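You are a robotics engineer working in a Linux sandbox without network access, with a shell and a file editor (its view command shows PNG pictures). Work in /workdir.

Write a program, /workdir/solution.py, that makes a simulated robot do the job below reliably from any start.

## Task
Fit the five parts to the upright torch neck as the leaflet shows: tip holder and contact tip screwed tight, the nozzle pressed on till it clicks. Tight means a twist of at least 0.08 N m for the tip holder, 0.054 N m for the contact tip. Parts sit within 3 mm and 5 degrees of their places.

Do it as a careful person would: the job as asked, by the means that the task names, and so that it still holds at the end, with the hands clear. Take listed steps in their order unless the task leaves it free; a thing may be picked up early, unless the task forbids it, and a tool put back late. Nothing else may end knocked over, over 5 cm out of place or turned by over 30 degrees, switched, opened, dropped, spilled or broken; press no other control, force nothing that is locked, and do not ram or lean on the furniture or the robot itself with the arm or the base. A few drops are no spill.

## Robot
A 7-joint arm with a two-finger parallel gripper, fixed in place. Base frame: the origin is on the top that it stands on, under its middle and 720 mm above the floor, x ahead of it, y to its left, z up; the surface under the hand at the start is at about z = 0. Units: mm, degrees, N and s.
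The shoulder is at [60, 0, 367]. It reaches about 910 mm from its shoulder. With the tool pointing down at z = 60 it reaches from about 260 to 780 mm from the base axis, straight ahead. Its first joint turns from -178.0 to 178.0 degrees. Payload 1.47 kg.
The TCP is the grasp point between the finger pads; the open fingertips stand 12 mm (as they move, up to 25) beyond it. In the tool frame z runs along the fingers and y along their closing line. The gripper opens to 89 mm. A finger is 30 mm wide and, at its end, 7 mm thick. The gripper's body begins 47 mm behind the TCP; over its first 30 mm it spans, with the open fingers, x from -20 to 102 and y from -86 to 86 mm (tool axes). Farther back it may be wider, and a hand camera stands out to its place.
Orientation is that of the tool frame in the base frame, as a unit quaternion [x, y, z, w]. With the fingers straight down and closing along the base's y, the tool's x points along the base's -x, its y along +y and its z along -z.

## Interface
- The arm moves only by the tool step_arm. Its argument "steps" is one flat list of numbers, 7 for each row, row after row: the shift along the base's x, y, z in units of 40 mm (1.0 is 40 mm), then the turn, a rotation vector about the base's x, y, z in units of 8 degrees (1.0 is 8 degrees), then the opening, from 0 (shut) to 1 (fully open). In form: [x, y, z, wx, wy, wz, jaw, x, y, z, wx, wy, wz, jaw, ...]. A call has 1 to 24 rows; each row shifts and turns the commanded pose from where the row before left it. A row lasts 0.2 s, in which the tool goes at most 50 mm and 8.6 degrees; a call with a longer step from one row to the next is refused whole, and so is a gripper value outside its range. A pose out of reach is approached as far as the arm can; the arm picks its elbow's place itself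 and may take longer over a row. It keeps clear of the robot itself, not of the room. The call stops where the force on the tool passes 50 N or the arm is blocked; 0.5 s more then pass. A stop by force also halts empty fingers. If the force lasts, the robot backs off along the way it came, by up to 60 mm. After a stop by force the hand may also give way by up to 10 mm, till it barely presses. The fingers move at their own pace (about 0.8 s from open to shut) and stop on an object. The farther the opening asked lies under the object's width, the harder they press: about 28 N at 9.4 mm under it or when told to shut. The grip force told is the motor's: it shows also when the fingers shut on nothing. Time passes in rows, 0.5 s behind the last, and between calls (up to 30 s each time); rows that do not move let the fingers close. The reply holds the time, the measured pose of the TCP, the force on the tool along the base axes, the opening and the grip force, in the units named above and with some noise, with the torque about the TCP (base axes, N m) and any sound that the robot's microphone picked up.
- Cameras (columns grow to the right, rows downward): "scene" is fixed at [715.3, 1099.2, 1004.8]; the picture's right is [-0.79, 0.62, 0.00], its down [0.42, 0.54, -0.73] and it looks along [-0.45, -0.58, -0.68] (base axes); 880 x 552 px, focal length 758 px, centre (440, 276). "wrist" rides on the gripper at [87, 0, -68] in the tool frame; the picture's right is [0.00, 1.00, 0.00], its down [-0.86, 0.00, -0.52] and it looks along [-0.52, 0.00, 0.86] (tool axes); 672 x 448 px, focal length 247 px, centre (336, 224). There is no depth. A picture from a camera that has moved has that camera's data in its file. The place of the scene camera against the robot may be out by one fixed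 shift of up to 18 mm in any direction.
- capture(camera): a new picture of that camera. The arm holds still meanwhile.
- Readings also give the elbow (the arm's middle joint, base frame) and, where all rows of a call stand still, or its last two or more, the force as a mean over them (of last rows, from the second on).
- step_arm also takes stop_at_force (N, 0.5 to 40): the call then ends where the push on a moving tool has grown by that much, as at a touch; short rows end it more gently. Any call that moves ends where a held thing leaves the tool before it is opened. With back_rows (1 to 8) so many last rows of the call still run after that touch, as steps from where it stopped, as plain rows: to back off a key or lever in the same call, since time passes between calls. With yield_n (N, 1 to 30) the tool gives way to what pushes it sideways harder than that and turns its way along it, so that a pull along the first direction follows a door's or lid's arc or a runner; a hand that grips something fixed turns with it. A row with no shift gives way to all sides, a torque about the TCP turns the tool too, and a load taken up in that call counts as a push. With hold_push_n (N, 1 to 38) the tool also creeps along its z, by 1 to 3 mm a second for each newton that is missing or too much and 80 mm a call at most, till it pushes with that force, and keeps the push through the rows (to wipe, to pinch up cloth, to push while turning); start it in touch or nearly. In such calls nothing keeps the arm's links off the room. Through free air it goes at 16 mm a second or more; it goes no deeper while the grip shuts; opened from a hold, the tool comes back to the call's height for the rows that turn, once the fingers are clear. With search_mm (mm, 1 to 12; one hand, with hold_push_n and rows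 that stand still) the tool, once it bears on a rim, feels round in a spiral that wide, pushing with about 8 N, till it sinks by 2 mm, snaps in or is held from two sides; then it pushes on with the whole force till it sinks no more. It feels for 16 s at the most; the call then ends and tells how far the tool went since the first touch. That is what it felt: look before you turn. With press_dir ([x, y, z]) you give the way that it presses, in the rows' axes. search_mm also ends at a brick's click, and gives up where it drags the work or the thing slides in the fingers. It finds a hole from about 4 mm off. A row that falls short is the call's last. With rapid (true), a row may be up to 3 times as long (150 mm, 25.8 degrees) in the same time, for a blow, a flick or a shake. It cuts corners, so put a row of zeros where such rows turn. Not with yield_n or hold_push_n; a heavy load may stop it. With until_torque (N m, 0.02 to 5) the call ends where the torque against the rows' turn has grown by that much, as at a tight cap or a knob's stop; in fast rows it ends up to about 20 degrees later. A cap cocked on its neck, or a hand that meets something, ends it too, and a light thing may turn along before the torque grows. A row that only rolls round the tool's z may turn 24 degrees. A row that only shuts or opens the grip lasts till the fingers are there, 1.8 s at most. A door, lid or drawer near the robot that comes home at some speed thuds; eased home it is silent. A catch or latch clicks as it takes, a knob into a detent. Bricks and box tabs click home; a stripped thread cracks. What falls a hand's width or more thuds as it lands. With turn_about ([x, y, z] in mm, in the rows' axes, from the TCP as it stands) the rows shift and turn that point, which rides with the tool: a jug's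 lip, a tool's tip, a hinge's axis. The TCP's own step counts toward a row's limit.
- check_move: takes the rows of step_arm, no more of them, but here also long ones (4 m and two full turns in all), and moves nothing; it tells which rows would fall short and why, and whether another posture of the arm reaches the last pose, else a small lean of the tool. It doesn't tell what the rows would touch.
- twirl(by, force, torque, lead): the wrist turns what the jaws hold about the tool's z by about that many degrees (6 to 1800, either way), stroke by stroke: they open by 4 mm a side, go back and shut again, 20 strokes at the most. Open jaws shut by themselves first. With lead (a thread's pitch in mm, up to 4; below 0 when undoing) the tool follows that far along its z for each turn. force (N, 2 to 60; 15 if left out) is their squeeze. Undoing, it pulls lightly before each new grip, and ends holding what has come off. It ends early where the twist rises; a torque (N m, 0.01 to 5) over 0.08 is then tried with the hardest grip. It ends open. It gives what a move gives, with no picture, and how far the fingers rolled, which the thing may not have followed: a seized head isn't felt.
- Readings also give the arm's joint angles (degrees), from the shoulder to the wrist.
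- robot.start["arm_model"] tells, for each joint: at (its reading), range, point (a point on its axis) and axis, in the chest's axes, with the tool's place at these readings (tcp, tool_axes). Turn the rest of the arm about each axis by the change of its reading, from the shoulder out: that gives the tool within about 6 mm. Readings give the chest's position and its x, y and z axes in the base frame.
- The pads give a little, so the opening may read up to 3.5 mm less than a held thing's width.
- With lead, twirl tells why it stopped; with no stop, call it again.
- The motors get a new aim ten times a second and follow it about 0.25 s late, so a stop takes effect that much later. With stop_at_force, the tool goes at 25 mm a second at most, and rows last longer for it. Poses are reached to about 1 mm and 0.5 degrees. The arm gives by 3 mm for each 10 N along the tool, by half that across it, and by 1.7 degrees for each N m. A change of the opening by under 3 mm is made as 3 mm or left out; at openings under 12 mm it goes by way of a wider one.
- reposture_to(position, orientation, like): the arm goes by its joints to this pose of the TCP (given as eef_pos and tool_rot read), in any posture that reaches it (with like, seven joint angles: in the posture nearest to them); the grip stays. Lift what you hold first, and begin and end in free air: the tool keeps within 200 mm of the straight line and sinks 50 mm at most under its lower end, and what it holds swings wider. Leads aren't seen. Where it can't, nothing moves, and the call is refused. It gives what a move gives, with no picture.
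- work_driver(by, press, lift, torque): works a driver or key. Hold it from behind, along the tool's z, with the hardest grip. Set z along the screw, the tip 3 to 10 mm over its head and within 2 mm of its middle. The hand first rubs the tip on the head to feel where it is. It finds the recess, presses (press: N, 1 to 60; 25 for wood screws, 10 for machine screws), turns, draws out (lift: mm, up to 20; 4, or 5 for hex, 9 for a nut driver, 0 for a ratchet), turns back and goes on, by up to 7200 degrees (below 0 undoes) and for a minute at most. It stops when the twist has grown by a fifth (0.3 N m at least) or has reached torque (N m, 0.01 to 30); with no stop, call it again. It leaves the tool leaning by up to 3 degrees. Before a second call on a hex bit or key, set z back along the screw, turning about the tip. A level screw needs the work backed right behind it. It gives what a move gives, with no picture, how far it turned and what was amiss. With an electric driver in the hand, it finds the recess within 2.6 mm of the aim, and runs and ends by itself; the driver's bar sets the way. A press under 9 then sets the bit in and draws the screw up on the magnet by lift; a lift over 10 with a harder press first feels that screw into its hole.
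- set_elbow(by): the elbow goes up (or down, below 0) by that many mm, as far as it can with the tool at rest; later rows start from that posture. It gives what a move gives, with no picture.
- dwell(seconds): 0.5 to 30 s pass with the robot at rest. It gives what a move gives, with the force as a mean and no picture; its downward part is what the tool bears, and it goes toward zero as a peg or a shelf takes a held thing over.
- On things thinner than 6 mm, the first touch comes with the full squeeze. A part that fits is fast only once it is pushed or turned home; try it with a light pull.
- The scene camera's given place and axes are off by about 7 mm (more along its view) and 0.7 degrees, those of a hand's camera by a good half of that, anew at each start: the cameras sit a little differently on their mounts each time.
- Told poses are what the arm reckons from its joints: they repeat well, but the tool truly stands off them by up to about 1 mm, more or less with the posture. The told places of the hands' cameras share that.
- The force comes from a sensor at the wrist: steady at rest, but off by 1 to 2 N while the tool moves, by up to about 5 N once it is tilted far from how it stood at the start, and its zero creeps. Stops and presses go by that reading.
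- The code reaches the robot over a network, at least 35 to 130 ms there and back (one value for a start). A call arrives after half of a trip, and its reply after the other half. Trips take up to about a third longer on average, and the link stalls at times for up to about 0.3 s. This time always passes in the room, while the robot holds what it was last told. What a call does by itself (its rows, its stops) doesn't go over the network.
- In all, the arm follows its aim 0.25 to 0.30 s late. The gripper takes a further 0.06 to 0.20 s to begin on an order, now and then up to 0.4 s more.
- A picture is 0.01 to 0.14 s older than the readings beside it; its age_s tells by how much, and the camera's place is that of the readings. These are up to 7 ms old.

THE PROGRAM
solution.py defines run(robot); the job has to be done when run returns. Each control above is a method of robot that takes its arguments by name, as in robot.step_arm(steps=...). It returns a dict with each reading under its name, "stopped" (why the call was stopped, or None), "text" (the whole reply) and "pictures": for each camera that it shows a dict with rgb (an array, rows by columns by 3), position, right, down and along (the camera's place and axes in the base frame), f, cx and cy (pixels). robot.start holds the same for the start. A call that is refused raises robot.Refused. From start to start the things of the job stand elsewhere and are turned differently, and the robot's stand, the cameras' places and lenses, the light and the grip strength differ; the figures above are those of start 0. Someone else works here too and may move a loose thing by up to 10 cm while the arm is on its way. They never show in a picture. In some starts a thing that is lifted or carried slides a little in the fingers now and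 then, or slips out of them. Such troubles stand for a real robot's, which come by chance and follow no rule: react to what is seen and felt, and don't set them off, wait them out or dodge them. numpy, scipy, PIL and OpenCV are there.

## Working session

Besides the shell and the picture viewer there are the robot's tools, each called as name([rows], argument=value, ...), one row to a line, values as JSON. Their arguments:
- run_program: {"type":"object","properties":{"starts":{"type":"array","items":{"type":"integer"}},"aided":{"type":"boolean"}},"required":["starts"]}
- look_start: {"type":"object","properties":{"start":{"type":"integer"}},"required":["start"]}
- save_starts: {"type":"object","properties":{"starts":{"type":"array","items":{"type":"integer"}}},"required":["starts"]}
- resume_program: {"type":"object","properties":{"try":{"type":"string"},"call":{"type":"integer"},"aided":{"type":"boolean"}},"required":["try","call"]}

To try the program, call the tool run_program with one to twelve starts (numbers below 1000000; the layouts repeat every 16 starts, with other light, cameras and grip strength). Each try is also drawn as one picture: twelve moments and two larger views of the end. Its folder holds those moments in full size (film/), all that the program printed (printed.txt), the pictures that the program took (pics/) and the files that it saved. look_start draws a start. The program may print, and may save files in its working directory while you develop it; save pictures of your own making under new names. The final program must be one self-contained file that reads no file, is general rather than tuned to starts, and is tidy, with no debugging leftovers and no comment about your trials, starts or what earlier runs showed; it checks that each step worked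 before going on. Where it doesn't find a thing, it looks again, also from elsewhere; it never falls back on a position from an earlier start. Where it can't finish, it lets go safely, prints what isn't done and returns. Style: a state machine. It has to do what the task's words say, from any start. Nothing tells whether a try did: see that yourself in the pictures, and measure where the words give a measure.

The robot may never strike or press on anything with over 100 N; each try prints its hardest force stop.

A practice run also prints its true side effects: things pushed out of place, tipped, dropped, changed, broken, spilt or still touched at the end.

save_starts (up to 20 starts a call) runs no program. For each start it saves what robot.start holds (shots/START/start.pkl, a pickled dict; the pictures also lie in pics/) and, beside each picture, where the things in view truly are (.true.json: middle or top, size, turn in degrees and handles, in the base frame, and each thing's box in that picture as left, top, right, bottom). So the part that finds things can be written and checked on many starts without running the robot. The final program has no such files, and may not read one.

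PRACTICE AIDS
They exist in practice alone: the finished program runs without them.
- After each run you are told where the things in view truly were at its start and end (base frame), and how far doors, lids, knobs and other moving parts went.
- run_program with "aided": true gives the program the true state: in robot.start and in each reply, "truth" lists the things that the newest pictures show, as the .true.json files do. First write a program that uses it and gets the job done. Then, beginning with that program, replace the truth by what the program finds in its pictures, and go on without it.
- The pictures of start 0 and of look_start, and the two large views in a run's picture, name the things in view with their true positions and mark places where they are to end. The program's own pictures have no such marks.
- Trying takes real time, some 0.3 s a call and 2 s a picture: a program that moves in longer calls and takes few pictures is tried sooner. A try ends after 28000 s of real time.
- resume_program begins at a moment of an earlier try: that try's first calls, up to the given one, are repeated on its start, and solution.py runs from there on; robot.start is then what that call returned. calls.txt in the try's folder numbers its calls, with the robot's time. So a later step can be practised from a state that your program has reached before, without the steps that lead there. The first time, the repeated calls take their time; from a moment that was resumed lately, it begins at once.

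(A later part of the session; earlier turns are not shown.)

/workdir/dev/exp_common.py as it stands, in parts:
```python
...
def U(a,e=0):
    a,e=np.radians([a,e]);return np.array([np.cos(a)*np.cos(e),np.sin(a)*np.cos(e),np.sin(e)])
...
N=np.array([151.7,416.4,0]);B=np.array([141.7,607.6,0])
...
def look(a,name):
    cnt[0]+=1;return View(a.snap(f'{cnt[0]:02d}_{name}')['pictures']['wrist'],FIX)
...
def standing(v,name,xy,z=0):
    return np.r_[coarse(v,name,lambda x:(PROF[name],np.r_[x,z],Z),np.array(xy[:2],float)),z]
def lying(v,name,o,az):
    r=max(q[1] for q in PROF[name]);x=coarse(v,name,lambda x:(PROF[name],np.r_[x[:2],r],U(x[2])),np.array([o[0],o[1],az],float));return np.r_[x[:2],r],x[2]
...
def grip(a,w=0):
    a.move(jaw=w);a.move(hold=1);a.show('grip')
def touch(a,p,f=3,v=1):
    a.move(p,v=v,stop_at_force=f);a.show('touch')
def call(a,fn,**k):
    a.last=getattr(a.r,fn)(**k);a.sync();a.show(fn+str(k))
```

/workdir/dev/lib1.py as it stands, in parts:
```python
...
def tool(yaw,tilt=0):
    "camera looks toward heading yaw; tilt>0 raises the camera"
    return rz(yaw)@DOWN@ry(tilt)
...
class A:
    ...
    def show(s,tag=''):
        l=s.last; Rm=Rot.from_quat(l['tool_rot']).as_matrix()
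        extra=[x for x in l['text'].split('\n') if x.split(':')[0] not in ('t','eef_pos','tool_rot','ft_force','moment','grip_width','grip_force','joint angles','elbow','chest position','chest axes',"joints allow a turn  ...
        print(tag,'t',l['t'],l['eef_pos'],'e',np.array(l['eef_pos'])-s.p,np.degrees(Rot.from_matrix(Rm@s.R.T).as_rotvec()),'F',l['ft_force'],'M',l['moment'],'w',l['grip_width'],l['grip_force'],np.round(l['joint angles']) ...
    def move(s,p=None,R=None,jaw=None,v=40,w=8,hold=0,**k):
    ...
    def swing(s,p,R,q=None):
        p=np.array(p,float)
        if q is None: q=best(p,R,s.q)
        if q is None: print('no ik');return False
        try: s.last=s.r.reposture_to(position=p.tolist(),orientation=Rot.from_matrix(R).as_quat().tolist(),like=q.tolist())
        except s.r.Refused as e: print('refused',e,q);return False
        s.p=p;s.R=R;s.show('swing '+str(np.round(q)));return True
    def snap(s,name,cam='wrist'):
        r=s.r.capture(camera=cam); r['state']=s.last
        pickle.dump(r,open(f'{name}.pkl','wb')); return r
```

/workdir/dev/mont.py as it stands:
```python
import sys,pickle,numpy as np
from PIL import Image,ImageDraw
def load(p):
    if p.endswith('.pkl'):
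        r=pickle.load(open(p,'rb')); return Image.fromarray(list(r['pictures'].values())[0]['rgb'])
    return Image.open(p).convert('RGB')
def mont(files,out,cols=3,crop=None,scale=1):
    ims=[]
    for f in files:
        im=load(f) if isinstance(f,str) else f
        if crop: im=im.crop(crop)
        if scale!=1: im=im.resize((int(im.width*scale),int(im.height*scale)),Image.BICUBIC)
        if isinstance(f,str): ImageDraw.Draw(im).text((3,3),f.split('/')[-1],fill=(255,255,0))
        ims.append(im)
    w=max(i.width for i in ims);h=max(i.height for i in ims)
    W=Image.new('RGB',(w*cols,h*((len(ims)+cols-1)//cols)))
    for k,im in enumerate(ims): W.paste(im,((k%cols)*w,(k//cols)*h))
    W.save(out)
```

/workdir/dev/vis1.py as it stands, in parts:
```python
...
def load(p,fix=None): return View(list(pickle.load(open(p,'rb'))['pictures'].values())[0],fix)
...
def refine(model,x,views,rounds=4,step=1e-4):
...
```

```bash
cd /workdir/dev; sed -i "s/l\['stopped'\] or '',extra or '')/(l['stopped'] or '')[:50],[x[:90] for x in extra if x!=l['stopped']] or '')/" lib1.py; head -30 ../runs/006_start0/printed.txt | cut -c1-210; python3 -c "
from mont import *
import glob
F=sorted(glob.glob('../runs/006_start0/*.pkl'))
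mont(F,'/tmp/a.png',6,crop=(226,170,446,390),scale=1.5)
"
```

```text
swing [ 78. -12.   0. 165.   0.  28.  58.] t 4.2 [118.7, 287.0, 150.1] e [-0.3  0.   0.1] [-0.23 -0.04  0.15] F [0.4, 0.4, -0.1] M [-0.06, 0.07, 0.0] w 88.9 0.0 [ 75 -12   4 164   2  28  57]  
fit ring [181.26 288.48] res 0.06
 t 7.5 [181.4, 288.1, 26.6] e [ 0.14 -0.38 -0.4 ] [0.09 0.13 0.15] F [-0.1, 0.1, -0.3] M [0.0, -0.01, 0.0] w 45.1 0.2 [ 65  23   0 158  -6   0  52]  
grip t 10.1 [181.4, 288.1, 26.7] e [ 0.14 -0.38 -0.3 ] [0.09 0.13 0.15] F [0.2, 0.0, -0.2] M [0.01, 0.04, 0.01] w 0.0 21.9 [ 65  23   0 158  -6  -1  52]  ['mean force: [0.09, 0.0, -0.26]']
inhand ring [ 0.  0. 27.  0.] -> [ 1.56 -1.51 23.02 -0.99] res 0.12 48
 t 14.9 [152.1, 416.7, 143.9] e [0.4 0.3 1.9] [0.11 0.02 0.15] F [0.0, -1.4, 5.0] M [-0.11, 0.05, -0.01] w 0.0 22.0 [ 68  11   9 138  -3  31  60]  
touch t 16.0 [152.0, 416.4, 144.0] e [0. 0. 0.] [0. 0. 0.] F [0.3, -0.3, 0.7] M [-0.06, 0.07, 0.0] w 0.0 22.3 [ 68  11   9 138  -3  31  60] stopped in row 2: the force on the tool changed by as much as was aske
touch t 17.1 [152.1, 416.6, 144.0] e [0. 0. 0.] [0. 0. 0.] F [0.5, 0.5, -0.1] M [-0.08, 0.09, 0.01] w 0.0 21.5 [ 68  11   9 138  -3  31  60] stopped in row 2: the force on the tool changed by as much as was ask
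 t 19.8 [151.8, 416.6, 144.2] e [-0.3  0.   0.2] [ 0.13 -0.09 -0.  ] F [0.1, -0.1, 0.1] M [0.0, 0.02, 0.0] w 42.0 0.1 [ 68  11   9 138  -3  31  60]  ['mean force: [0.17, -0.02, 0.09]']
fit hold [ 42.66 455.83 293.29] res 0.13
 t 27.2 [47.3, 442.1, 27.0] e [-0.9  -0.87  0.1 ] [-0.03 -0.25 -0.04] F [0.4, 0.2, 0.3] M [-0.02, 0.06, 0.01] w 33.9 0.0 [ 77  34  12 131 -24  17  -4]  
grip t 29.6 [47.1, 442.4, 27.1] e [-1.1  -0.57  0.2 ] [ 0.03 -0.16 -0.04] F [0.1, -0.1, 0.1] M [0.02, 0.02, 0.01] w 16.1 27.7 [ 77  34  12 131 -23  17  -4]  ['mean force: [0.18, -0.01, 0.02]']
 t 31.2 [47.2, 441.7, 166.9] e [-1.   -1.27  0.  ] [ 0.03 -0.16 -0.04] F [0.3, 0.2, -0.6] M [-0.02, 0.05, 0.01] w 16.1 27.9 [ 66  11  25 134  -8  36 -16]  
touch t 37.6 [278.8, 399.2, 26.7] e [0. 0. 0.] [0. 0. 0.] F [0.0, 0.2, 0.4] M [-0.05, 0.03, 0.0] w 16.1 28.0 [ 51  35   8 129 -16  17 -58] stopped in row 10: the force on the tool changed by as much as was aske
fit hold [266.88 407.98 311.09] res 0.12
swing [  36.   36.   -0.  125.   75.   64. -159.] t 44.4 [288.5, 383.6, 87.4] e [ 0.49 -0.15  0.41] [-0.16  0.08 -0.1 ] F [1.9, -0.8, 0.7] M [-0.06, 0.05, 0.12] w 39.9 0.0 [  34   36    2  125   74   62 -159]  
fit hold [266.84 407.41 310.69] res 0.14
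touch t 48.4 [287.6, 383.9, 26.4] e [-0.41  0.15 -0.59] [-0.23  0.05  0.08] F [2.5, -0.4, 0.4] M [-0.06, 0.12, 0.21] w 39.9 0.2 [  33   47    3  120   76   60 -164]  
grip t 52.1 [287.6, 383.8, 26.5] e [-0.41  0.05 -0.49] [-0.23  0.05  0.08] F [2.5, -0.4, 0.3] M [-0.05, 0.12, 0.2] w 16.1 27.8 [  33   47    3  120   76   60 -164]  ['mean force: [2.6, -0.32, 0.44]']
inhand hold [ -0.46   0.    37.39 -30.  ] -> [ -2.68   0.36  39.02 -24.75] res 0.11 132
swing [ 74.  35.  -0. 113. -32.  54. -34.] t 57.6 [267.1, 414.5, 81.6] e [-0.35  0.11 -0.55] [ 0.27 -0.06 -0.08] F [-0.5, 0.5, -0.3] M [-0.03, -0.04, 0.02] w 16.1 27.1 [ 72  35   1 113 -32  54 -33]  
inhand hold [ -0.46   0.    37.39 -30.  ] -> [ -3.53   0.84  39.49 -33.43] res 0.10 121
touch t 64.0 [267.4, 414.2, 30.0] e [0. 0. 0.] [0. 0. 0.] F [-0.6, 0.2, 0.2] M [-0.04, -0.08, 0.02] w 16.1 28.6 [ 73  42   0 111 -35  49 -30] stopped in row 18: the force on the tool changed by as much as was a
 t 65.3 [267.4, 414.2, 30.0] e [0. 0. 0.] [0. 0. 0.] F [-0.6, 0.0, 0.1] M [-0.03, -0.08, 0.03] w 16.1 28.0 [ 73  42   0 111 -34  49 -30]  ['mean force: [-0.65, 0.1, 0.12]']
 t 67.7 [267.4, 414.1, 29.9] e [ 0.  -0.1 -0.1] [0. 0. 0.] F [-0.6, 0.1, -0.1] M [-0.01, -0.07, 0.03] w 39.9 0.1 [ 73  42   0 111 -35  49 -30]  ['mean force: [-0.61, 0.15, -0.13]']
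swing [ 61.  27.   0. 131.  -1.  22. -18.] t 70.4 [279.7, 400.3, 69.9] e [-0.3  0.3 -0.1] [-0.15  0.18  0.02] F [0.1, 0.1, -0.4] M [0.0, 0.04, 0.02] w 39.9 0.1 [ 60  27   1 131  -1  23 -18]  
fit hold [279.83 400.85] res 0.21
grip t 75.6 [279.9, 400.6, 34.8] e [ 0.07 -0.25 -0.2 ] [ 0.16 -0.01  0.1 ] F [-0.3, 0.5, -0.2] M [-0.08, -0.02, 0.0] w 15.7 28.4 [ 60  33   1 130  -2  18 -18]  ['mean force: [-0.15, 0.45, -0.2]']
inhand hold [ 0.  0. 35.  0.] -> [ 3.49 -0.07 30.42  6.54] res 0.20 128
 t 80.4 [151.6, 416.6, 159.8] e [-0.1  0.2 -0.2] [ 0.16 -0.01  0.1 ] F [0.5, -0.2, -0.5] M [0.02, 0.07, 0.01] w 15.7 28.1 [ 67   9  10 138  -3  34   0]  
```

View /tmp/a.png

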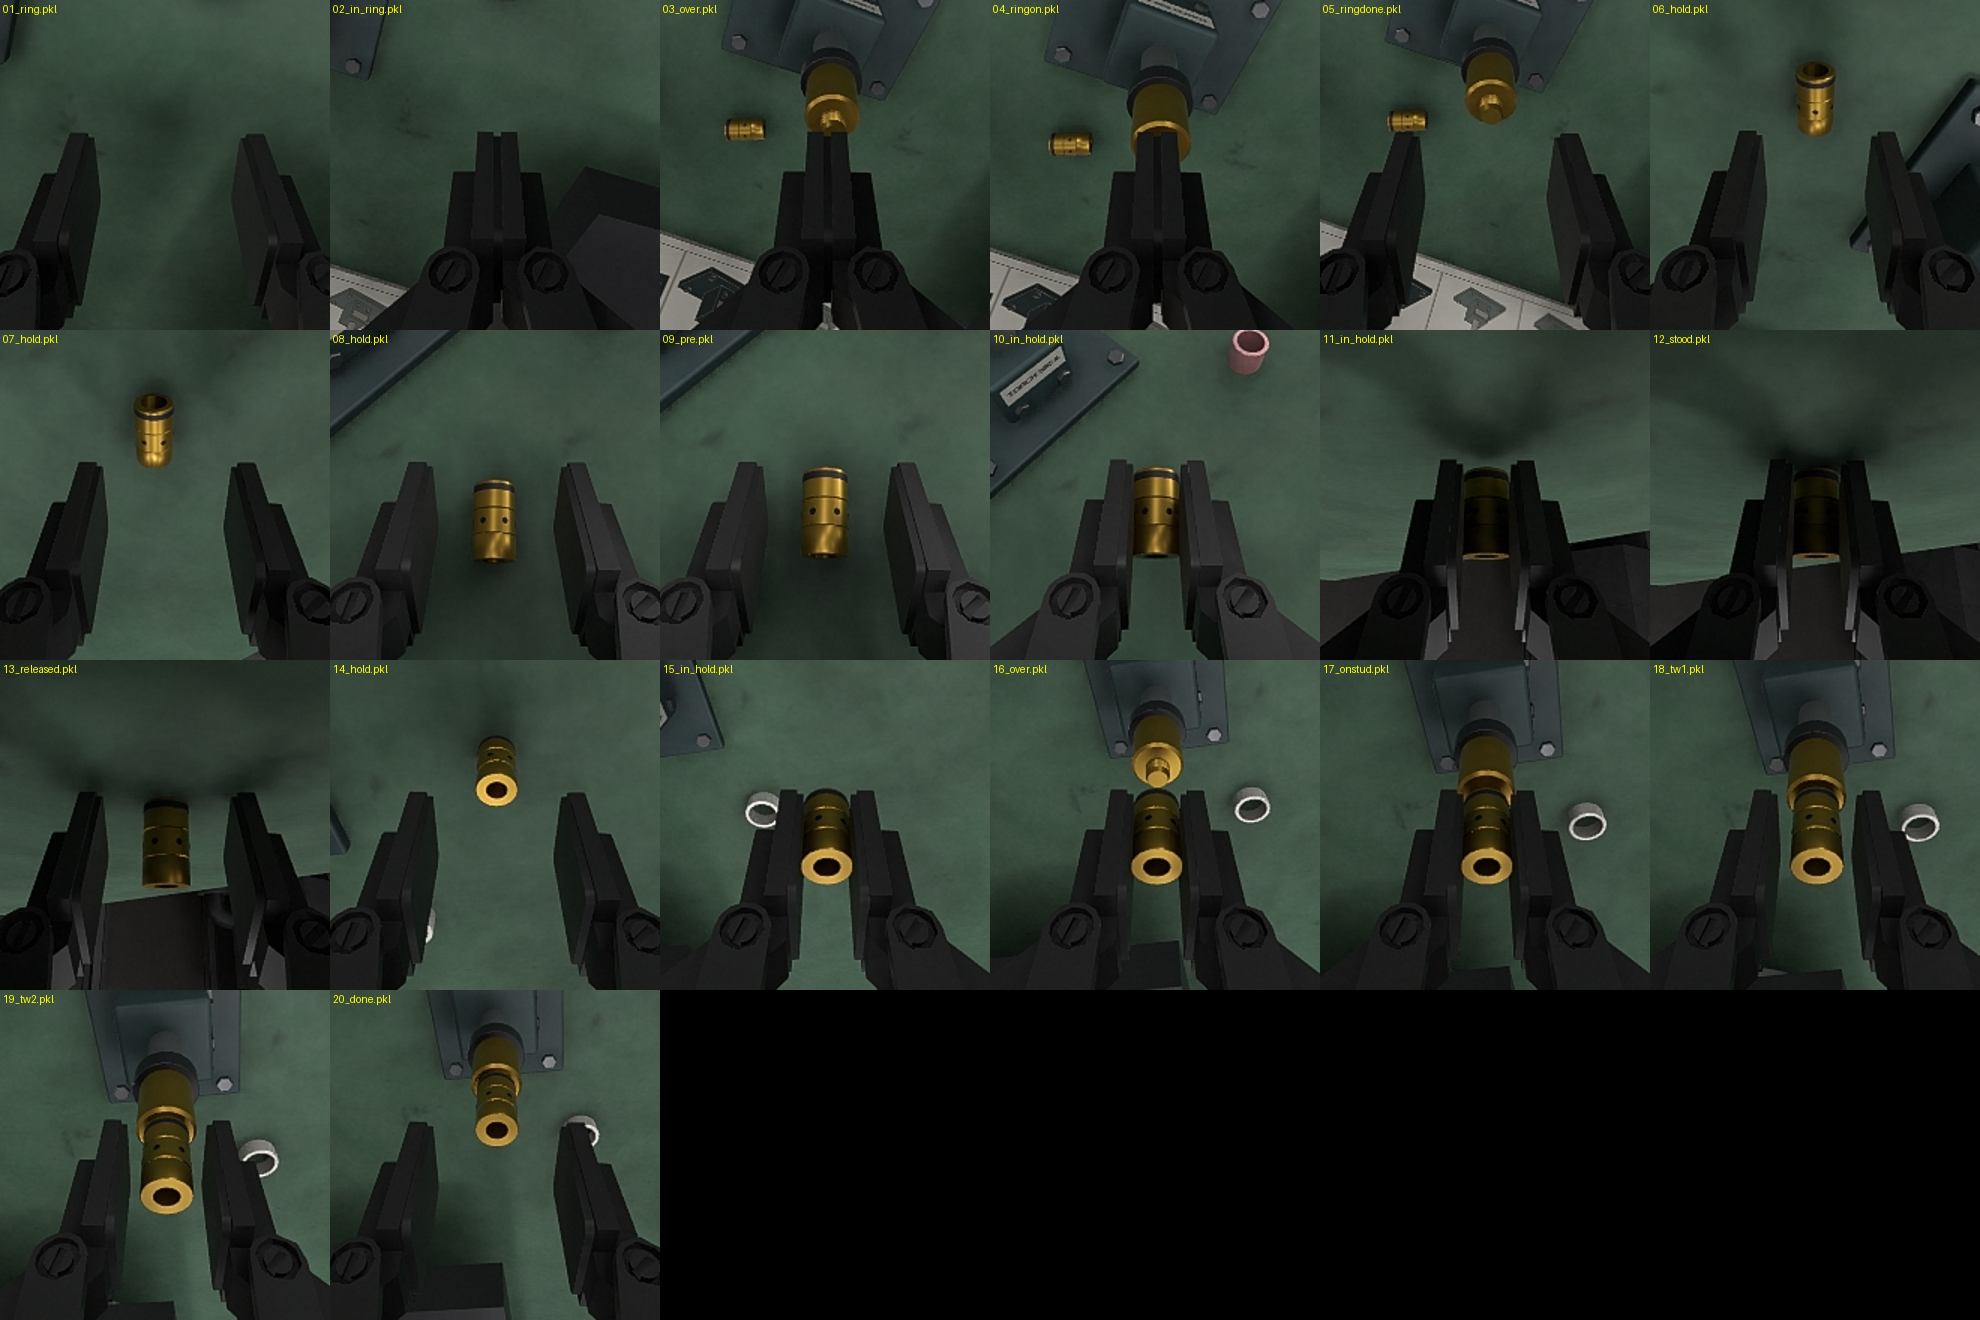

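```bash
cd /workdir/dev; cat >> exp_common.py <<'E'
def neckfit(a,top):
    v=look(a,'neck')
    x,E,res=refine(lambda x:([(86,10.8),(110,10.8),(111,10),(111.01,7.9),(139,7.9)],np.r_[x,0],Z),N[:2].copy(),[v]);print('neck',x,np.median(abs(res)))
def relocate(a,name,o,az,s,S,w,head):
    c=o+U(az)*s;a.swing(np.r_[c[:2],190],tool(az+head));a.move(np.r_[c[:2],70],jaw=w,hold=2)
    o,az=lying(look(a,name),name,o,az);c=o+U(az)*s
    a.move(np.r_[c[:2],27],tool(az+head),v=20,hold=1);a.show();grip(a)
    a.move(a.p+[0,0,170],hold=1);a.show()
    a.swing(S+[0,0,197],tool(311+head));a.move(S+[0,0,31],hold=1);touch(a,S+[0,0,24],v=.7)
    a.move(jaw=w);a.move(hold=1);a.move(S+[0,0,70],hold=2)
    return lying(look(a,name),name,S-U(311)*s,311)
def standup(a,name,o,az,al,u0,S,w,low=1.5):
    R=tool(az,al);C=o+U(az)*u0;C[2]=low;P=C+15*R[:,0]-25*R[:,2]
    a.swing(P+[0,0,60],R);a.snap('s'+name,'scene');a.move(P+[0,0,15],hold=2);o2,az2=lying(look(a,name),name,o,az)
    touch(a,P,v=2);a.move(hold=1);grip(a);ot=R.T@(o-P);ut=R.T@U(az)
    a.move(P+[0,0,60],hold=1);look(a,'held')
    R2=tool(az,al-90);P2=S-R2@ot
    a.swing(P2+[0,0,50],R2);a.move(P2+[0,0,4],hold=2)
    touch(a,P2-[0,0,3],v=.5);look(a,'stood')
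    a.move(jaw=w);a.move(hold=1);look(a,'released');a.move(a.p+[0,0,70])
E
cat lib1.py vis1.py exp_common.py > ../solution.py; cat >> ../solution.py <<'E'
def run(robot):
    a=A(robot) if 'eef_pos' in robot.start else None
    a.move(N+[0,0,200]);S=np.array([300,420,0.])
    a.swing([211,293,200],tool(240));a.move([211,293,75],jaw=45,hold=2)
    o=standing(look(a,'ring'),'ring',[211,293])
    a.move(o+[0,0,27],v=20,hold=1);a.show();grip(a)
    a.move(o+[0,0,190],hold=1)
    a.move(N+[0,0,190],hold=1);neckfit(a,139);a.move(N+[0,0,142],v=10,hold=1);a.show()
    touch(a,N+[0,0,110],5);look(a,'ringon')
    a.move(jaw=42);a.move(hold=1);a.show();a.move(N+[0,0,200]);look(a,'ringdone')
    a.move([245,524,200]);a.move([245,524,75],hold=2)
    o=standing(look(a,'diff'),'diff',[245,524])
    a.move(o+[0,0,30],v=20,hold=1);a.show();grip(a)
    a.move(o+[0,0,195],hold=1)
    a.move(N+[0,0,195],hold=1);neckfit(a,139);a.move(N+[0,0,173],v=10,hold=1);a.show()
    touch(a,N+[0,0,138],5);look(a,'diffon')
    a.move(jaw=36);a.move(hold=1);a.show();a.move(N+[0,0,200]);look(a,'diffdone')
    o,az=relocate(a,'tip',np.array([39.6,540.5,6]),205.8,24,S,24,0)
    standup(a,'tip',o,az,68,18,S,30)
    a.swing(S+[0,0,80],tool(240));a.move(hold=2);o=standing(look(a,'tip'),'tip',S)
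    a.move(o+[0,0,36],v=20,hold=1);grip(a);a.move(o+[0,0,195],hold=1)
    a.move(N+[0,0,195],hold=1);look(a,'over');a.move(N+[0,0,179],v=10,hold=1);a.show()
    touch(a,N+[0,0,166],v=.5);a.move(hold=2);a.show();look(a,'inholder')
    call(a,'twirl',by=1440,force=20,torque=.08,lead=1.25);look(a,'tw1')
    a.jaw=40/89;a.move(a.p+[0,0,40],hold=1);look(a,'done')
    o,az=relocate(a,'noz',np.array([88,590,14]),242,32,S,44,0)
    standup(a,'noz',o,az,60,32,S,46)
    a.swing(S+[0,0,115],tool(240));a.move(hold=2);o=standing(look(a,'noz'),'noz',S)
    a.move(o+[0,0,45],v=20,hold=1);grip(a);a.move(o+[0,0,230],hold=1)
    a.move(N+[0,0,230],hold=1);look(a,'over');touch(a,N+[0,0,185],5,v=2);touch(a,N+[0,0,140],5,v=1);look(a,'on')
    for k in range(12):
        a.move(a.p-[0,0,1.5],hold=1);a.show('push')
        if a.last['ft_force'][2]>42 or 'click' in a.last['text']:break
    look(a,'pressed');a.move(jaw=46);a.move(hold=1);a.move(a.p+[0,0,70]);look(a,'end')
E
tail -3 ../runs/006_start0/calls.txt
```

```text
70 169.4 s capture
71 170.5 s step_arm
72 170.6 s capture
```

resume_program(try="runs/006_start0", call=71, aided=true)

```text
start 0: the program ran to its end; ended at 415 s after 143 calls; force stops 0; side effects: none; picture: runs/007_start0/film.png
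truly, at the start (base frame, mm): insulating ring middle [119.0, 285.0, 6.0], turned 78.0 degrees; gas diffuser middle [245.0, 523.0, 10.0], turned -129.0 degrees; tip holder middle [49.0, 442.0, 8.0], turned 113.0 degrees; contact tip middle [25.0, 532.0, 6.0], turned 116.0 degrees; gas nozzle middle [72.0, 557.0, 14.0], turned -28.0 degrees
truly, at the end (base frame, mm): insulating ring middle [152.0, 415.0, 91.0], turned 79.0 degrees; gas nozzle middle [152.0, 412.0, 143.0], turned -159.0 degrees; leaflet middle [-219.0, 374.0, 133.0], turned 80.0 degrees
1   1]  
fit noz [299.89 422.06] res 0.11
grip t 385.7 [299.7, 421.7, 44.7] e [-0.19 -0.36 -0.3 ] [ 0.16 -0.04  0.1 ] F [0.1, 0.6, 0.1] M [-0.09, 0.0, 0.01] w 28.0 27.6 [ 60  34   0 124   0  22   0]  ['mean force: [0.04, 0.5, 0.06]']
touch t 394.6 [152.1, 416.1, 184.1] e [ 0.4 -0.3 -0.9] [ 0.06 -0.1   0.1 ] F [0.3, 0.4, -1.3] M [-0.06, 0.04, 0.01] w 27.6 27.8 [ 67   5  11 137  -2  38  19]  
touch t 397.6 [151.9, 416.4, 175.6] e [0. 0. 0.] [0. 0. 0.] F [0.2, 0.2, 0.2] M [-0.05, 0.02, 0.02] w 27.6 27.4 [ 67   6  11 137  -2  36  19] stopped in row 12: the force on the tool changed b 
push t 398.8 [151.9, 416.5, 175.5] e [0.  0.1 1.4] [-0.1  -0.06 -0.  ] F [-0.1, -0.5, 2.3] M [-0.1, -0.01, 0.01] w 27.6 28.1 [ 67   6  11 137  -2  36  19]  
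push t 399.8 [151.8, 416.7, 175.5] e [-0.1  0.3  2.9] [-0.14 -0.21 -0.  ] F [-0.6, -2.3, 6.9] M [-0.19, -0.01, 0.0] w 27.6 27.7 [ 67   7  11 137  -2  36  19]  
push t 400.9 [151.9, 417.0, 175.5] e [0.  0.6 4.4] [-0.3  -0.17 -0.  ] F [-0.8, -3.2, 9.2] M [-0.27, -0.01, -0.01] w 27.6 27.6 [ 67   7  11 137  -2  36  19]  
push t 402.0 [151.8, 417.1, 175.5] e [-0.1  0.7  5.9] [-0.08 -0.31 -0.1 ] F [-0.1, -2.7, 10.4] M [-0.28, -0.04, 0.0] w 27.6 27.5 [ 67   7  11 137  -3  36  20]  
push t 403.1 [152.1, 417.5, 175.3] e [0.2 1.1 7.2] [-0.14 -0.21 -0.  ] F [-1.4, -3.3, 14.0] M [-0.31, -0.03, -0.01] w 27.6 28.2 [ 67   7  11 137  -3  36  20]  
push t 404.1 [152.5, 418.5, 175.0] e [0.6 2.1 8.4] [ 0.07 -0.35 -0.  ] F [-0.9, -3.0, 15.2] M [-0.31, -0.06, -0.01] w 27.6 27.8 [ 67   7  11 137  -3  36  20]  
push t 405.2 [152.8, 419.8, 174.0] e [0.9 3.4 8.9] [ 0.29 -0.5  -0.1 ] F [0.1, -2.0, 16.2] M [-0.29, -0.08, 0.01] w 27.6 27.9 [ 67   7  11 137  -3  36  20]  
push t 406.2 [153.3, 420.5, 173.0] e [1.4 4.1 9.4] [ 0.39 -0.44 -0.  ] F [0.6, -1.0, 15.9] M [-0.26, -0.1, 0.04] w 27.3 28.0 [ 67   7  11 137  -3  35  20]  
push t 407.3 [153.5, 420.5, 172.5] e [ 1.6  4.1 10.4] [ 0.44 -0.54  0.06] F [0.0, -0.2, 16.3] M [-0.26, -0.08, 0.06] w 27.3 28.2 [ 67   7  11 137  -3  35  20]  
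push t 408.3 [153.6, 420.9, 171.6] e [ 1.7  4.5 11. ] [ 0.5  -0.64 -0.  ] F [0.3, 0.0, 19.1] M [-0.3, -0.1, 0.03] w 27.3 27.8 [ 67   8  11 137  -3  35  20]  
push t 409.4 [153.5, 421.1, 171.4] e [ 1.6  4.7 12.3] [ 0.34 -0.59 -0.  ] F [0.1, -1.2, 21.3] M [-0.35, -0.1, 0.03] w 27.3 28.6 [ 67   8  11 137  -3  35  20]  
push t 410.4 [153.5, 421.3, 170.4] e [ 1.6  4.9 12.8] [ 0.5  -0.64 -0.  ] F [0.1, -0.8, 20.7] M [-0.27, -0.16, 0.03] w 26.9 27.9 [ 67   8  11 137  -3  35  20]
```

```bash
cd /workdir/dev; head -54 ../runs/007_start0/printed.txt | cut -c1-250; python3 -c "
from mont import *
import glob
F=sorted(glob.glob('../runs/007_start0/[0-9]*.pkl'))
mont(F,'/tmp/a.png',7,crop=(226,170,446,390),scale=1.3)
"
```

```text
swing [ 63. -14.  -0. 155.  -0.  39.   3.] t 172.9 [210.9, 292.6, 200.1] e [-0.1 -0.4  0.1] [ 0.17 -0.3   0.1 ] F [0.2, 0.1, -0.2] M [-0.02, 0.03, 0.01] w 39.9 0.1 [ 63 -15  -1 156   0  39   3]  
fit ring [210.41 292.7 ] res 0.03
 t 176.4 [210.6, 292.3, 27.0] e [ 0.19 -0.4   0.  ] [0.  0.  0.1] F [0.1, 0.1, -0.5] M [-0.02, 0.01, 0.01] w 44.8 0.0 [ 62  24   0 155  -1   2   4]  
grip t 179.3 [210.5, 292.1, 26.9] e [ 0.09 -0.6  -0.1 ] [0.  0.  0.1] F [0.1, 0.1, -0.5] M [-0.01, 0.02, 0.01] w 27.6 27.9 [ 62  24   0 155  -1   2   4]  ['mean force: [0.04, -0.02, -0.51]']
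neck [152.08 416.77] 0.31137662315313985
 t 184.9 [151.3, 416.1, 142.3] e [-0.4 -0.3  0.3] [0.  0.  0.1] F [0.1, 0.3, -0.2] M [-0.04, 0.01, 0.0] w 27.6 28.1 [ 71  11   6 138  -2  31  19]  
touch t 187.2 [151.7, 416.0, 137.3] e [0. 0. 0.] [0. 0. 0.] F [0.1, -0.2, -0.3] M [-0.04, 0.0, 0.0] w 27.6 27.8 [ 71  12   6 138  -3  30  20] stopped in row 9: the force on the tool changed by 
 t 189.7 [151.7, 416.0, 137.2] e [ 0.   0.  -0.1] [0. 0. 0.] F [-0.2, 0.2, -0.3] M [-0.04, -0.01, 0.0] w 41.6 0.1 [ 71  12   6 138  -3  30  20]  ['mean force: [-0.09, 0.13, -0.32]']
fit diff [244.83 525.43] res 0.19
 t 195.9 [244.9, 525.8, 30.2] e [0.07 0.37 0.2 ] [0. 0. 0.] F [-0.2, 0.3, -0.3] M [-0.04, -0.03, 0.01] w 41.6 0.0 [ 68  45   3 105  -4  30  13]  
grip t 198.8 [244.8, 525.8, 30.3] e [-0.03  0.37  0.3 ] [0. 0. 0.] F [-0.3, 0.3, -0.1] M [-0.04, -0.03, 0.01] w 21.7 27.9 [ 68  45   3 105  -4  30  13]  ['mean force: [-0.22, 0.26, -0.15]']
neck [151.58 416.38] 0.23347583040367237
 t 204.2 [151.3, 416.3, 172.6] e [-0.4 -0.1 -0.4] [-0.04 -0.16 -0.  ] F [0.1, 0.4, -0.2] M [-0.07, 0.02, 0.01] w 21.7 28.0 [ 68   7   9 137  -2  36  19]  
touch t 206.2 [151.3, 417.2, 169.6] e [0. 0. 0.] [0. 0. 0.] F [0.3, 0.0, 0.1] M [-0.02, 0.05, 0.01] w 21.7 28.2 [ 68   8   9 137  -2  35  19] stopped in row 7: the force on the tool changed by 
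 t 208.6 [151.3, 417.2, 169.6] e [0. 0. 0.] [0. 0. 0.] F [0.3, 0.0, -0.2] M [-0.02, 0.04, 0.0] w 35.7 0.1 [ 68   8   9 137  -2  35  19]  ['mean force: [0.27, -0.01, -0.3]']
swing [ 95.  22.  -0. 113.   0.  46.  69.] t 211.5 [18.3, 529.8, 190.0] e [ 0.31 -0.25  0.  ] [-0.11 -0.03 -0.03] F [0.5, 0.0, 0.0] M [0.01, 0.07, 0.01] w 35.7 0.2 [ 93  22   2 113  -1  46  69]  
fit tip [ 39.76 540.7  205.94] res 0.21
 t 214.9 [18.4, 530.3, 26.8] e [ 0.23  0.1  -0.2 ] [-0.14  0.09 -0.06] F [0.4, 0.1, -0.3] M [-0.01, 0.06, 0.0] w 23.4 0.0 [ 93  42   2 112  -2  26  70]  
grip t 217.2 [18.4, 530.2, 26.7] e [ 0.23  0.   -0.3 ] [-0.14  0.09 -0.06] F [0.5, 0.0, -0.3] M [0.0, 0.08, 0.01] w 11.9 28.1 [ 93  42   2 112  -2  26  70]  ['mean force: [0.43, -0.01, -0.37]']
 t 219.0 [18.5, 529.6, 197.0] e [ 0.33 -0.6   0.  ] [-0.14  0.09 -0.06] F [0.2, 0.1, -0.5] M [-0.02, 0.03, 0.0] w 11.9 28.0 [ 91  21   4 112  -2  47  70]  
swing [ 61.  13.  -0. 124.   0.  43. -71.] t 222.6 [300.1, 419.7, 197.1] e [ 0.1 -0.3  0.1] [-0.05 -0.1  -0.13] F [0.5, 0.0, -0.2] M [-0.01, 0.08, 0.01] w 11.9 27.6 [ 56  13   4 124  -2  43 -70]  
touch t 226.7 [299.8, 420.0, 26.8] e [0. 0. 0.] [0. 0. 0.] F [0.3, -0.4, 0.3] M [0.03, 0.06, 0.02] w 11.9 27.8 [ 58  37   2 123  -3  20 -68] stopped in row 9: the force on the tool changed by 
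fit tip [284.36 439.09 310.9 ] res 0.16
swing [  34.   45.   -0.  115.   76.   72. -159.] t 233.6 [307.5, 412.1, 85.1] e [-0.14 -0.11  0.33] [-0.1  -0.12 -0.22] F [1.9, -0.8, 0.7] M [-0.1, -0.01, 0.14] w 23.4 0.1 [  32   44    2  116   75   70 -159]  
fit tip [284.64 438.53 310.37] res 0.10
touch t 237.8 [307.5, 412.3, 24.8] e [-0.14  0.09  0.03] [-0.08 -0.02 -0.04] F [2.6, -0.7, 0.9] M [-0.12, 0.02, 0.21] w 23.4 0.0 [  31   55    3  110   75   68 -163]  
grip t 241.2 [307.5, 412.3, 24.9] e [-0.14  0.09  0.13] [-0.08 -0.02 -0.04] F [2.5, -0.8, 1.0] M [-0.13, 0.0, 0.19] w 11.9 27.7 [  31   55    3  110   75   68 -163]  ['mean force: [2.51, -0.74, 0.93]']
swing [ 69.  34.  -0. 112. -27.  47. -41.] t 246.5 [287.2, 434.4, 85.9] e [-0.44  0.13  0.34] [-0.01 -0.05  0.11] F [-0.4, 0.6, -0.4] M [-0.07, -0.04, 0.0] w 11.9 27.7 [ 68  34   1 112 -27  48 -41]  
touch t 251.7 [287.8, 434.2, 33.7] e [0. 0. 0.] [0. 0. 0.] F [-0.5, 0.6, 0.6] M [-0.09, -0.05, 0.0] w 11.9 28.1 [ 68  42   0 110 -30  42 -38] stopped in row 14: the force on the tool changed b 
swing [ 60.  29.  -0. 125.   0.  26.   0.] t 257.1 [300.7, 420.1, 80.2] e [0.7 0.1 0.2] [ 0.06 -0.1  -0.25] F [0.5, 0.4, -0.2] M [-0.06, 0.08, 0.02] w 30.1 0.1 [ 60  29   0 125   0  26   1]  
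fit tip [300.52 420.53] res 0.08
grip t 262.5 [300.2, 420.4, 35.6] e [-0.32 -0.13 -0.4 ] [ 0.06 -0.1  -0.1 ] F [0.0, 0.3, -0.1] M [-0.06, 0.01, 0.02] w 11.9 28.1 [ 60  36   0 124  -1  21   1]  ['mean force: [-0.03, 0.26, -0.15]']
 t 267.3 [151.5, 416.4, 179.0] e [-0.2  0.   0. ] [ 0.06 -0.1  -0.1 ] F [0.3, 0.3, 0.0] M [-0.06, 0.04, 0.01] w 11.9 27.8 [ 67   6  10 137  -2  37  19]  
touch t 270.5 [151.6, 416.4, 174.1] e [0. 0. 0.] [0. 0. 0.] F [0.5, 0.2, 0.2] M [-0.08, 0.04, 0.0] w 11.9 27.9 [ 67   7  10 137  -2  36  19] stopped in row 13: the force on the tool changed b 
 t 271.8 [151.6, 416.4, 174.1] e [0. 0. 0.] [0. 0. 0.] F [0.6, -0.2, -0.2] M [-0.07, 0.06, 0.0] w 11.9 27.9 [ 67   7  10 137  -2  36  20]  ['mean force: [0.58, -0.03, -0.07]']
twirl{'by': 1440, 'force': 20, 'torque': 0.08, 'lead': 1.25} t 331.8 [152.3, 414.9, 171.1] e [0. 0. 0.] [0. 0. 0.] F [0.0, 0.3, -0.1] M [-0.05, 0.0, 0.01] w 18.9 0.1 [ 59   8  19 137  -4  37 161]  ['mean force: [0.06, 0.3, -0.13]', 'fingers rolled: 1
swing [ 89.  27.  -0. 105.   0.  49.  27.] t 336.6 [73.2, 562.0, 190.1] e [0.22 0.25 0.1 ] [0.1  0.06 0.16] F [0.2, 0.2, -0.2] M [-0.03, 0.02, 0.01] w 39.9 0.0 [ 89  26   0 105   0  48  26]  
fit noz [ 88.59 590.63 242.24] res 0.28
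 t 340.0 [74.0, 561.9, 26.8] e [ 0.31 -0.41 -0.2 ] [0.1  0.06 0.02] F [0.1, 0.8, -0.1] M [-0.13, 0.02, 0.01] w 44.1 0.1 [ 89  46   0 104   1  30  26]  
grip t 342.5 [73.9, 561.9, 26.9] e [ 0.21 -0.41 -0.1 ] [ 0.1   0.06 -0.14] F [-0.1, 1.1, -0.1] M [-0.13, 0.02, 0.01] w 27.3 28.1 [ 89  46   0 104   1  30  26]  ['mean force: [-0.08, 0.89, -0.06]']
 t 344.4 [73.6, 562.5, 197.4] e [-0.09  0.19  0.4 ] [ 0.04  0.16 -0.14] F [-0.3, 0.9, -1.1] M [-0.13, -0.05, 0.01] w 27.3 28.0 [ 88  26   0 104   0  49  27]  
swing [ 61.  13.  -0. 124.   0.  43. -71.] t 347.1 [300.2, 419.9, 196.7] e [ 0.2 -0.1 -0.3] [-0.05 -0.1   0.07] F [0.0, 0.7, -1.2] M [-0.11, 0.0, 0.01] w 27.3 28.1 [ 58  13   2 124  -1  43 -70]  
touch t 351.2 [300.2, 420.4, 26.8] e [0. 0. 0.] [0. 0. 0.] F [-0.3, 0.0, -0.3] M [-0.02, -0.01, 0.03] w 27.3 27.7 [ 59  37   1 123  -2  20 -69] stopped in row 8: the force on the tool changed by 
fit noz [279.46 445.06 310.82] res 0.24
swing [  37.   40.   -0.  119.   74.   64. -156.] t 357.9 [309.5, 410.5, 86.6] e [-0.13  0.36 -0.39] [-0.01  0.07 -0.07] F [2.1, -0.2, 0.5] M [-0.1, 0.08, 0.2] w 43.8 0.1 [  34   40    2  119   73   62 -155]  
fit noz [298.38 371.71 397.53] res 0.30
touch t 362.6 [309.5, 410.1, 26.6] e [-0.13 -0.04 -0.39] [-0.06  0.1  -0.16] F [1.7, -0.7, 0.5] M [-0.05, 0.06, 0.15] w 43.8 0.2 [  34   50    4  113   75   60 -160]  
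grip t 366.2 [309.4, 409.9, 26.9] e [-0.23 -0.24 -0.09] [-0.06  0.1  -0.16] F [2.2, -0.3, 1.5] M [-0.09, 0.02, 0.16] w 27.3 28.6 [  34   50    4  113   75   60 -160]  ['mean force: [2.06, -0.42, 1.38]']
swing [ 72.  36.  -0. 108. -31.  56. -37.] t 371.4 [291.5, 429.8, 96.1] e [-0.01 -0.03 -0.05] [-0.11 -0.16 -0.01] F [-0.6, 0.8, -1.1] M [-0.1, -0.05, 0.01] w 27.3 28.1 [ 71  36   1 108 -32  57 -37]  
touch t 374.4 [291.1, 431.5, 54.8] e [0. 0. 0.] [0. 0. 0.] F [-1.1, 1.1, 0.4] M [-0.1, -0.05, 0.0] w 26.9 28.2 [ 71  42   0 106 -33  54 -34] stopped in row 4: the force on the tool changed by 
swing [ 60.  23.  -0. 126.   0.  31.   0.] t 379.7 [299.9, 420.4, 115.3] e [-0.1  0.4  0.3] [ 0.16 -0.04  0.  ] F [0.2, 0.7, -0.2] M [-0.1, 0.03, 0.01] w 45.5 0.1 [ 59  23   2 126  -1  31   1]  
fit noz [299.89 422.06] res 0.11
grip t 385.7 [299.7, 421.7, 44.7] e [-0.19 -0.36 -0.3 ] [ 0.16 -0.04  0.1 ] F [0.1, 0.6, 0.1] M [-0.09, 0.0, 0.01] w 28.0 27.6 [ 60  34   0 124   0  22   0]  ['mean force: [0.04, 0.5, 0.06]']
touch t 394.6 [152.1, 416.1, 184.1] e [ 0.4 -0.3 -0.9] [ 0.06 -0.1   0.1 ] F [0.3, 0.4, -1.3] M [-0.06, 0.04, 0.01] w 27.6 27.8 [ 67   5  11 137  -2  38  19]  
```

View /tmp/a.png

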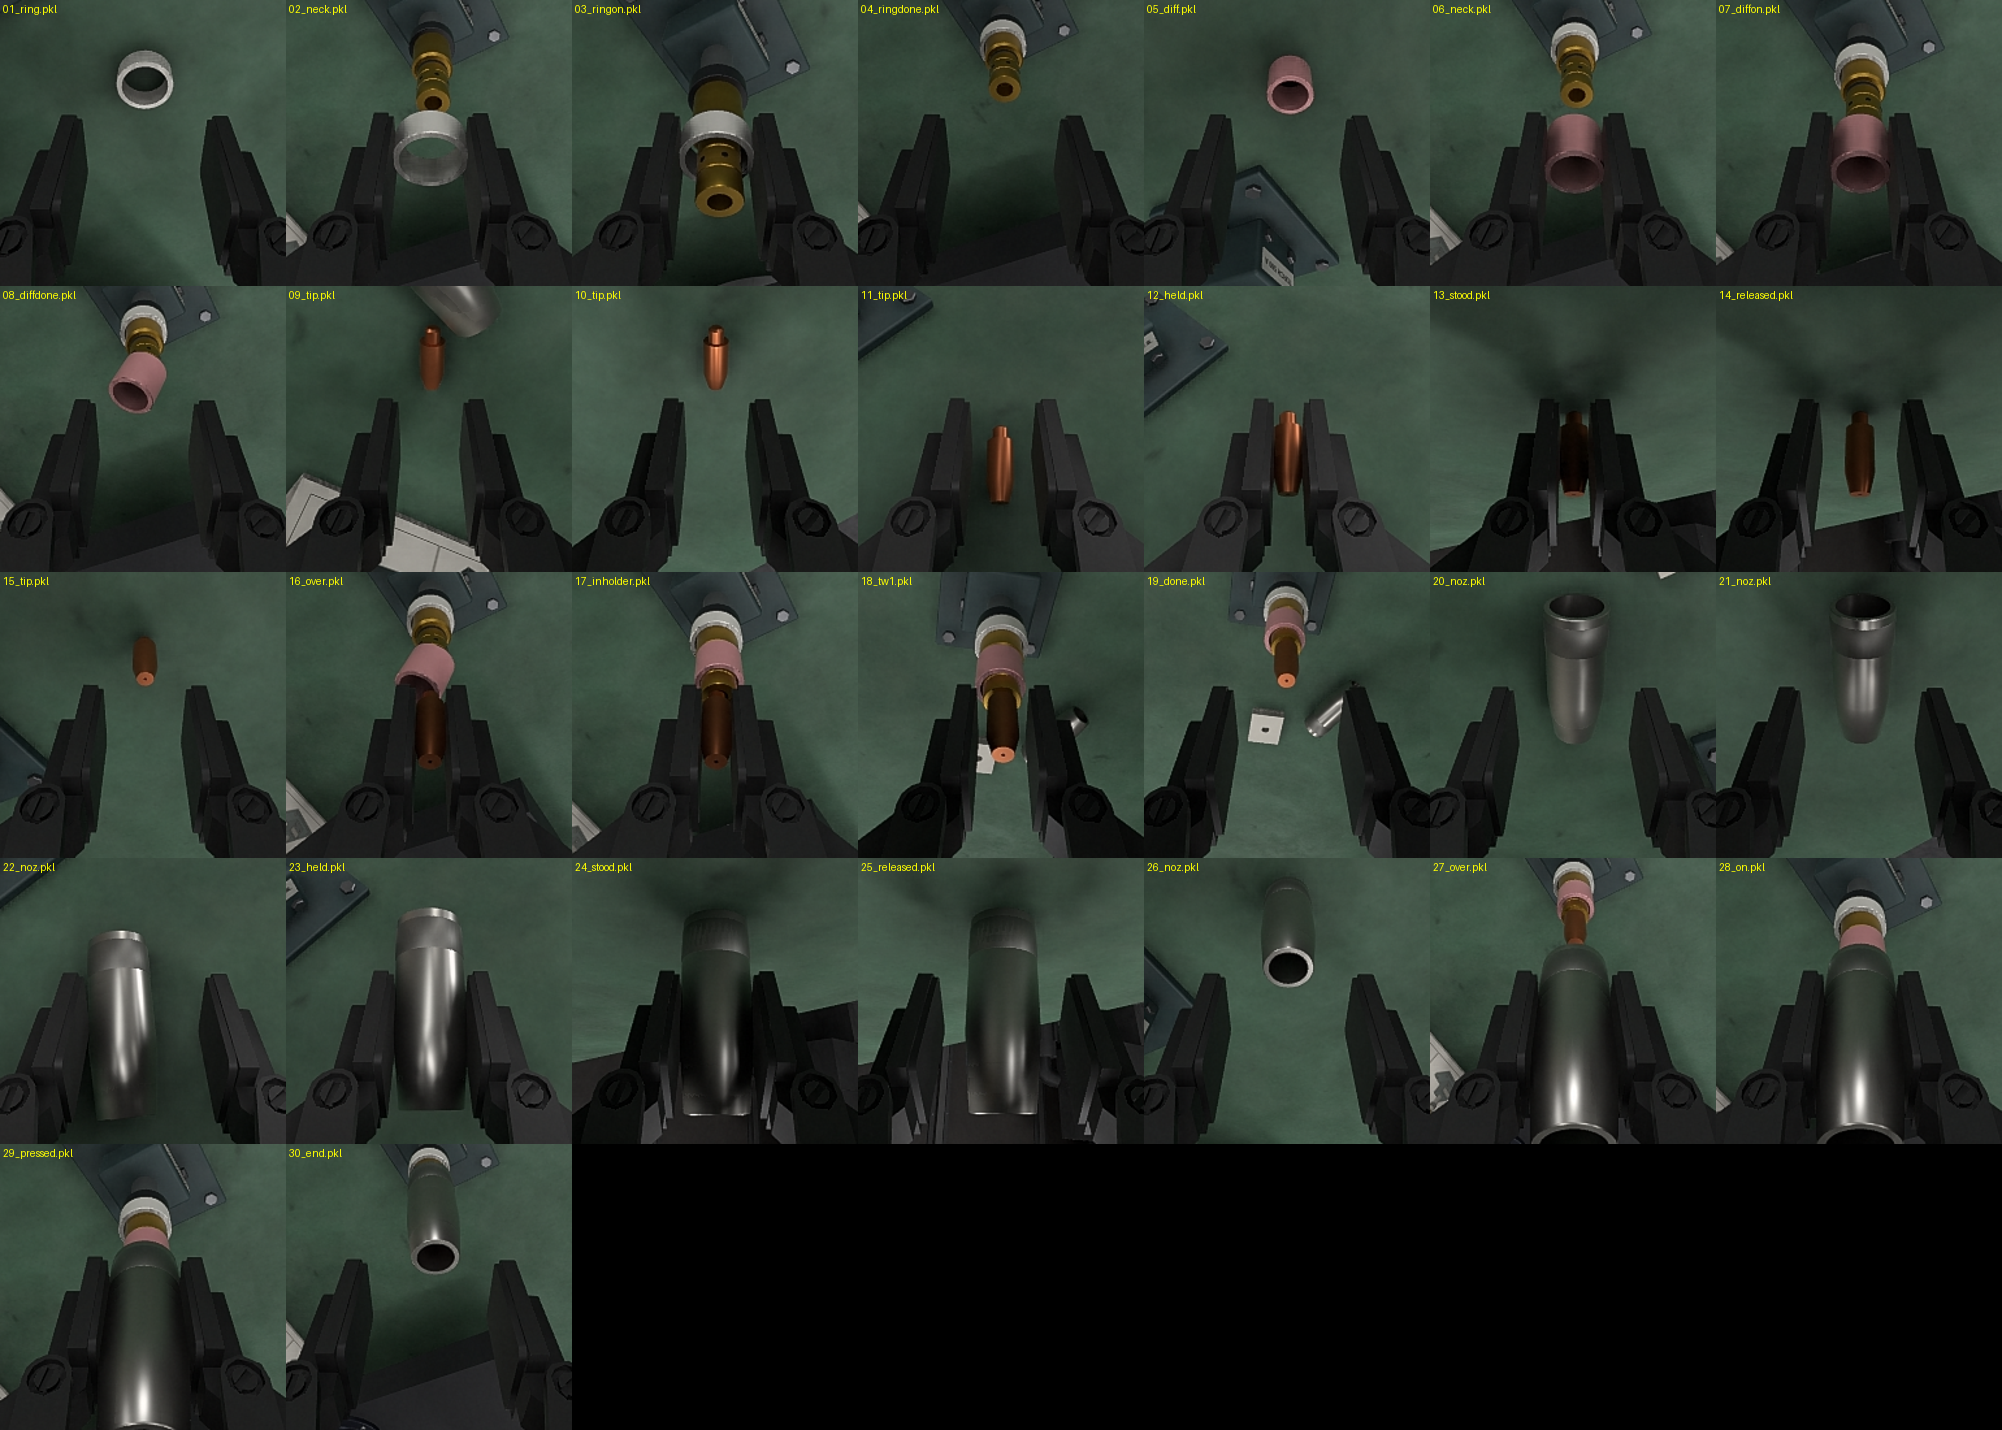

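```bash
cd /workdir/dev; grep -A0 twirl ../runs/007_start0/printed.txt | cut -c200-; cat > t6.py <<'E'
from vis1 import *
import glob
for f in sorted(glob.glob('../runs/005_start0/*.pkl'))+sorted(glob.glob('../runs/007_start0/[012]*.pkl'))[::3]:
    r=pickle.load(open(f,'rb'))
    if 'wrist' not in r['pictures']:continue
    c=r['pictures']['wrist'];s=r['state'];R=Rot.from_quat(s['tool_rot']).as_matrix()
    C=np.array([c['right'],c['down'],c['along']]).T
    print(f[-22:],c['position']-(s['eef_pos']+R@[87,0,-68]),R.T@(c['position']-s['eef_pos']),np.round(R.T@C,4).T.ravel()[[0,2,6,7,8]]*100,c['age_s'])
E
python3 t6.py
```

```text
mean force: [0.06, 0.3, -0.13]', 'fingers rolled: 1040.0', 'strokes: 7']
start0/cal150_-135.pkl [-0.45  1.93 -0.07] [ 85.13  -0.65 -67.93] [  0.05  -0.25 -51.65   0.24  85.63] 0.108
_start0/cal150_-45.pkl [-0.62  1.11 -0.27] [ 87.07  -1.27 -67.73] [  0.04   0.1  -51.78  -0.06  85.55] 0.108
_start0/cal150_135.pkl [ 0.25  1.66 -0.19] [ 85.9    1.27 -67.81] [  0.25   0.16 -51.6   -0.01  85.66] 0.108
5_start0/cal150_45.pkl [ 0.08  1.09 -0.32] [ 87.88   0.64 -67.68] [  0.14   0.29 -51.75  -0.17  85.56] 0.098
start0/cal260_-135.pkl [-0.24  1.88 -0.38] [ 85.28  -0.81 -67.62] [  0.2   -0.1  -51.6    0.19  85.65] 0.101
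_start0/cal260_-45.pkl [-0.41  1.24 -0.52] [ 87.31  -1.27 -67.49] [  0.22   0.18 -51.89  -0.04  85.49] 0.114
_start0/cal260_135.pkl [ 0.81  1.48 -0.27] [ 85.52   0.82 -67.73] [  0.25  -0.16 -51.55   0.27  85.69] 0.097
5_start0/cal260_45.pkl [ 0.48  1.14 -0.35] [ 87.71   1.02 -67.65] [  0.16   0.28 -51.77  -0.15  85.56] 0.124
s/005_start0/diff1.pkl [-0.4   1.53 -0.1 ] [ 86.6   -1.53 -67.9 ] [  0.08  -0.06 -51.88   0.1   85.49] 0.116
s/005_start0/hold1.pkl [0.25 1.22 0.04] [ 88.13   0.51 -68.04] [  0.11   0.29 -51.68  -0.2   85.62] 0.104
s/005_start0/leaf1.pkl [-0.53  1.31  0.24] [ 86.23  -1.19 -67.83] [  0.13  -0.17 -51.72   0.21  85.59] 0.11
s/005_start0/leaf2.pkl [-0.34  1.71  0.03] [ 86.44  -1.62 -67.72] [  0.14  -0.11 -51.87   0.16  85.51] 0.109
s/005_start0/leaf3.pkl [-0.47  1.31  0.24] [ 86.28  -1.21 -67.86] [  0.02  -0.11 -51.87   0.1   85.49] 0.111
ns/005_start0/noz1.pkl [-0.28  1.6   0.01] [ 86.01  -1.28 -68.01] [ -0.05  -0.18 -51.82   0.12  85.53] 0.127
ns/005_start0/noz2.pkl [-0.35  1.21 -0.05] [ 87.9   -0.88 -67.95] [  0.07  -0.03 -51.82   0.07  85.52] 0.102
s/005_start0/ring1.pkl [-0.8   1.43  0.  ] [ 86.2   -1.43 -68.  ] [  0.07  -0.06 -51.87   0.09  85.5 ] 0.112
ns/005_start0/tip1.pkl [ 0.12  0.7  -0.1 ] [ 87.57   0.42 -67.9 ] [  0.23   0.1  -51.7    0.04  85.6 ] 0.11
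ns/005_start0/tip2.pkl [ 0.15  1.69 -0.36] [ 86.12   1.45 -67.64] [  0.08   0.08 -51.6   -0.03  85.66] 0.125
007_start0/01_ring.pkl [-0.67  0.98 -0.1 ] [ 87.52  -1.07 -67.9 ] [  0.15   0.01 -51.83   0.06  85.53] 0.129
start0/04_ringdone.pkl [-0.37  1.48  0.  ] [ 88.1   -1.06 -68.  ] [  0.14   0.05 -51.75   0.03  85.57] 0.111
7_start0/07_diffon.pkl [-0.27  0.88 -0.2 ] [ 87.63  -0.67 -67.8 ] [  0.18   0.02 -51.85   0.08  85.5 ] 0.128
/007_start0/10_tip.pkl [-0.13  1.16 -0.5 ] [ 87.96   0.66 -67.5 ] [  0.14   0.19 -51.73  -0.1   85.58] 0.106
07_start0/13_stood.pkl [ 0.19  1.01 -0.18] [ 87.65   0.81 -68.07] [  0.11   0.08 -51.65  -0.01  85.63] 0.107
007_start0/16_over.pkl [-0.16  1.31 -0.01] [ 88.05  -0.8  -67.99] [  0.12  -0.01 -51.69   0.06  85.6 ] 0.108
007_start0/19_done.pkl [-0.03  1.84 -0.04] [ 85.17  -0.27 -67.99] [  0.08  -0.2  -51.72   0.22  85.59] 0.115
/007_start0/22_noz.pkl [-0.22  1.65 -0.54] [ 87.23   0.91 -66.53] [ -0.02   0.18 -51.79  -0.17  85.54] 0.099
start0/25_released.pkl [-0.01  1.27  0.35] [ 87.67   0.82 -68.78] [  0.22  -0.04 -51.74   0.15  85.58] 0.1
s/007_start0/28_on.pkl [-0.22  1.27 -0.24] [ 87.99  -0.82 -67.76] [  0.13  -0.05 -51.81   0.11  85.53] 0.115
```

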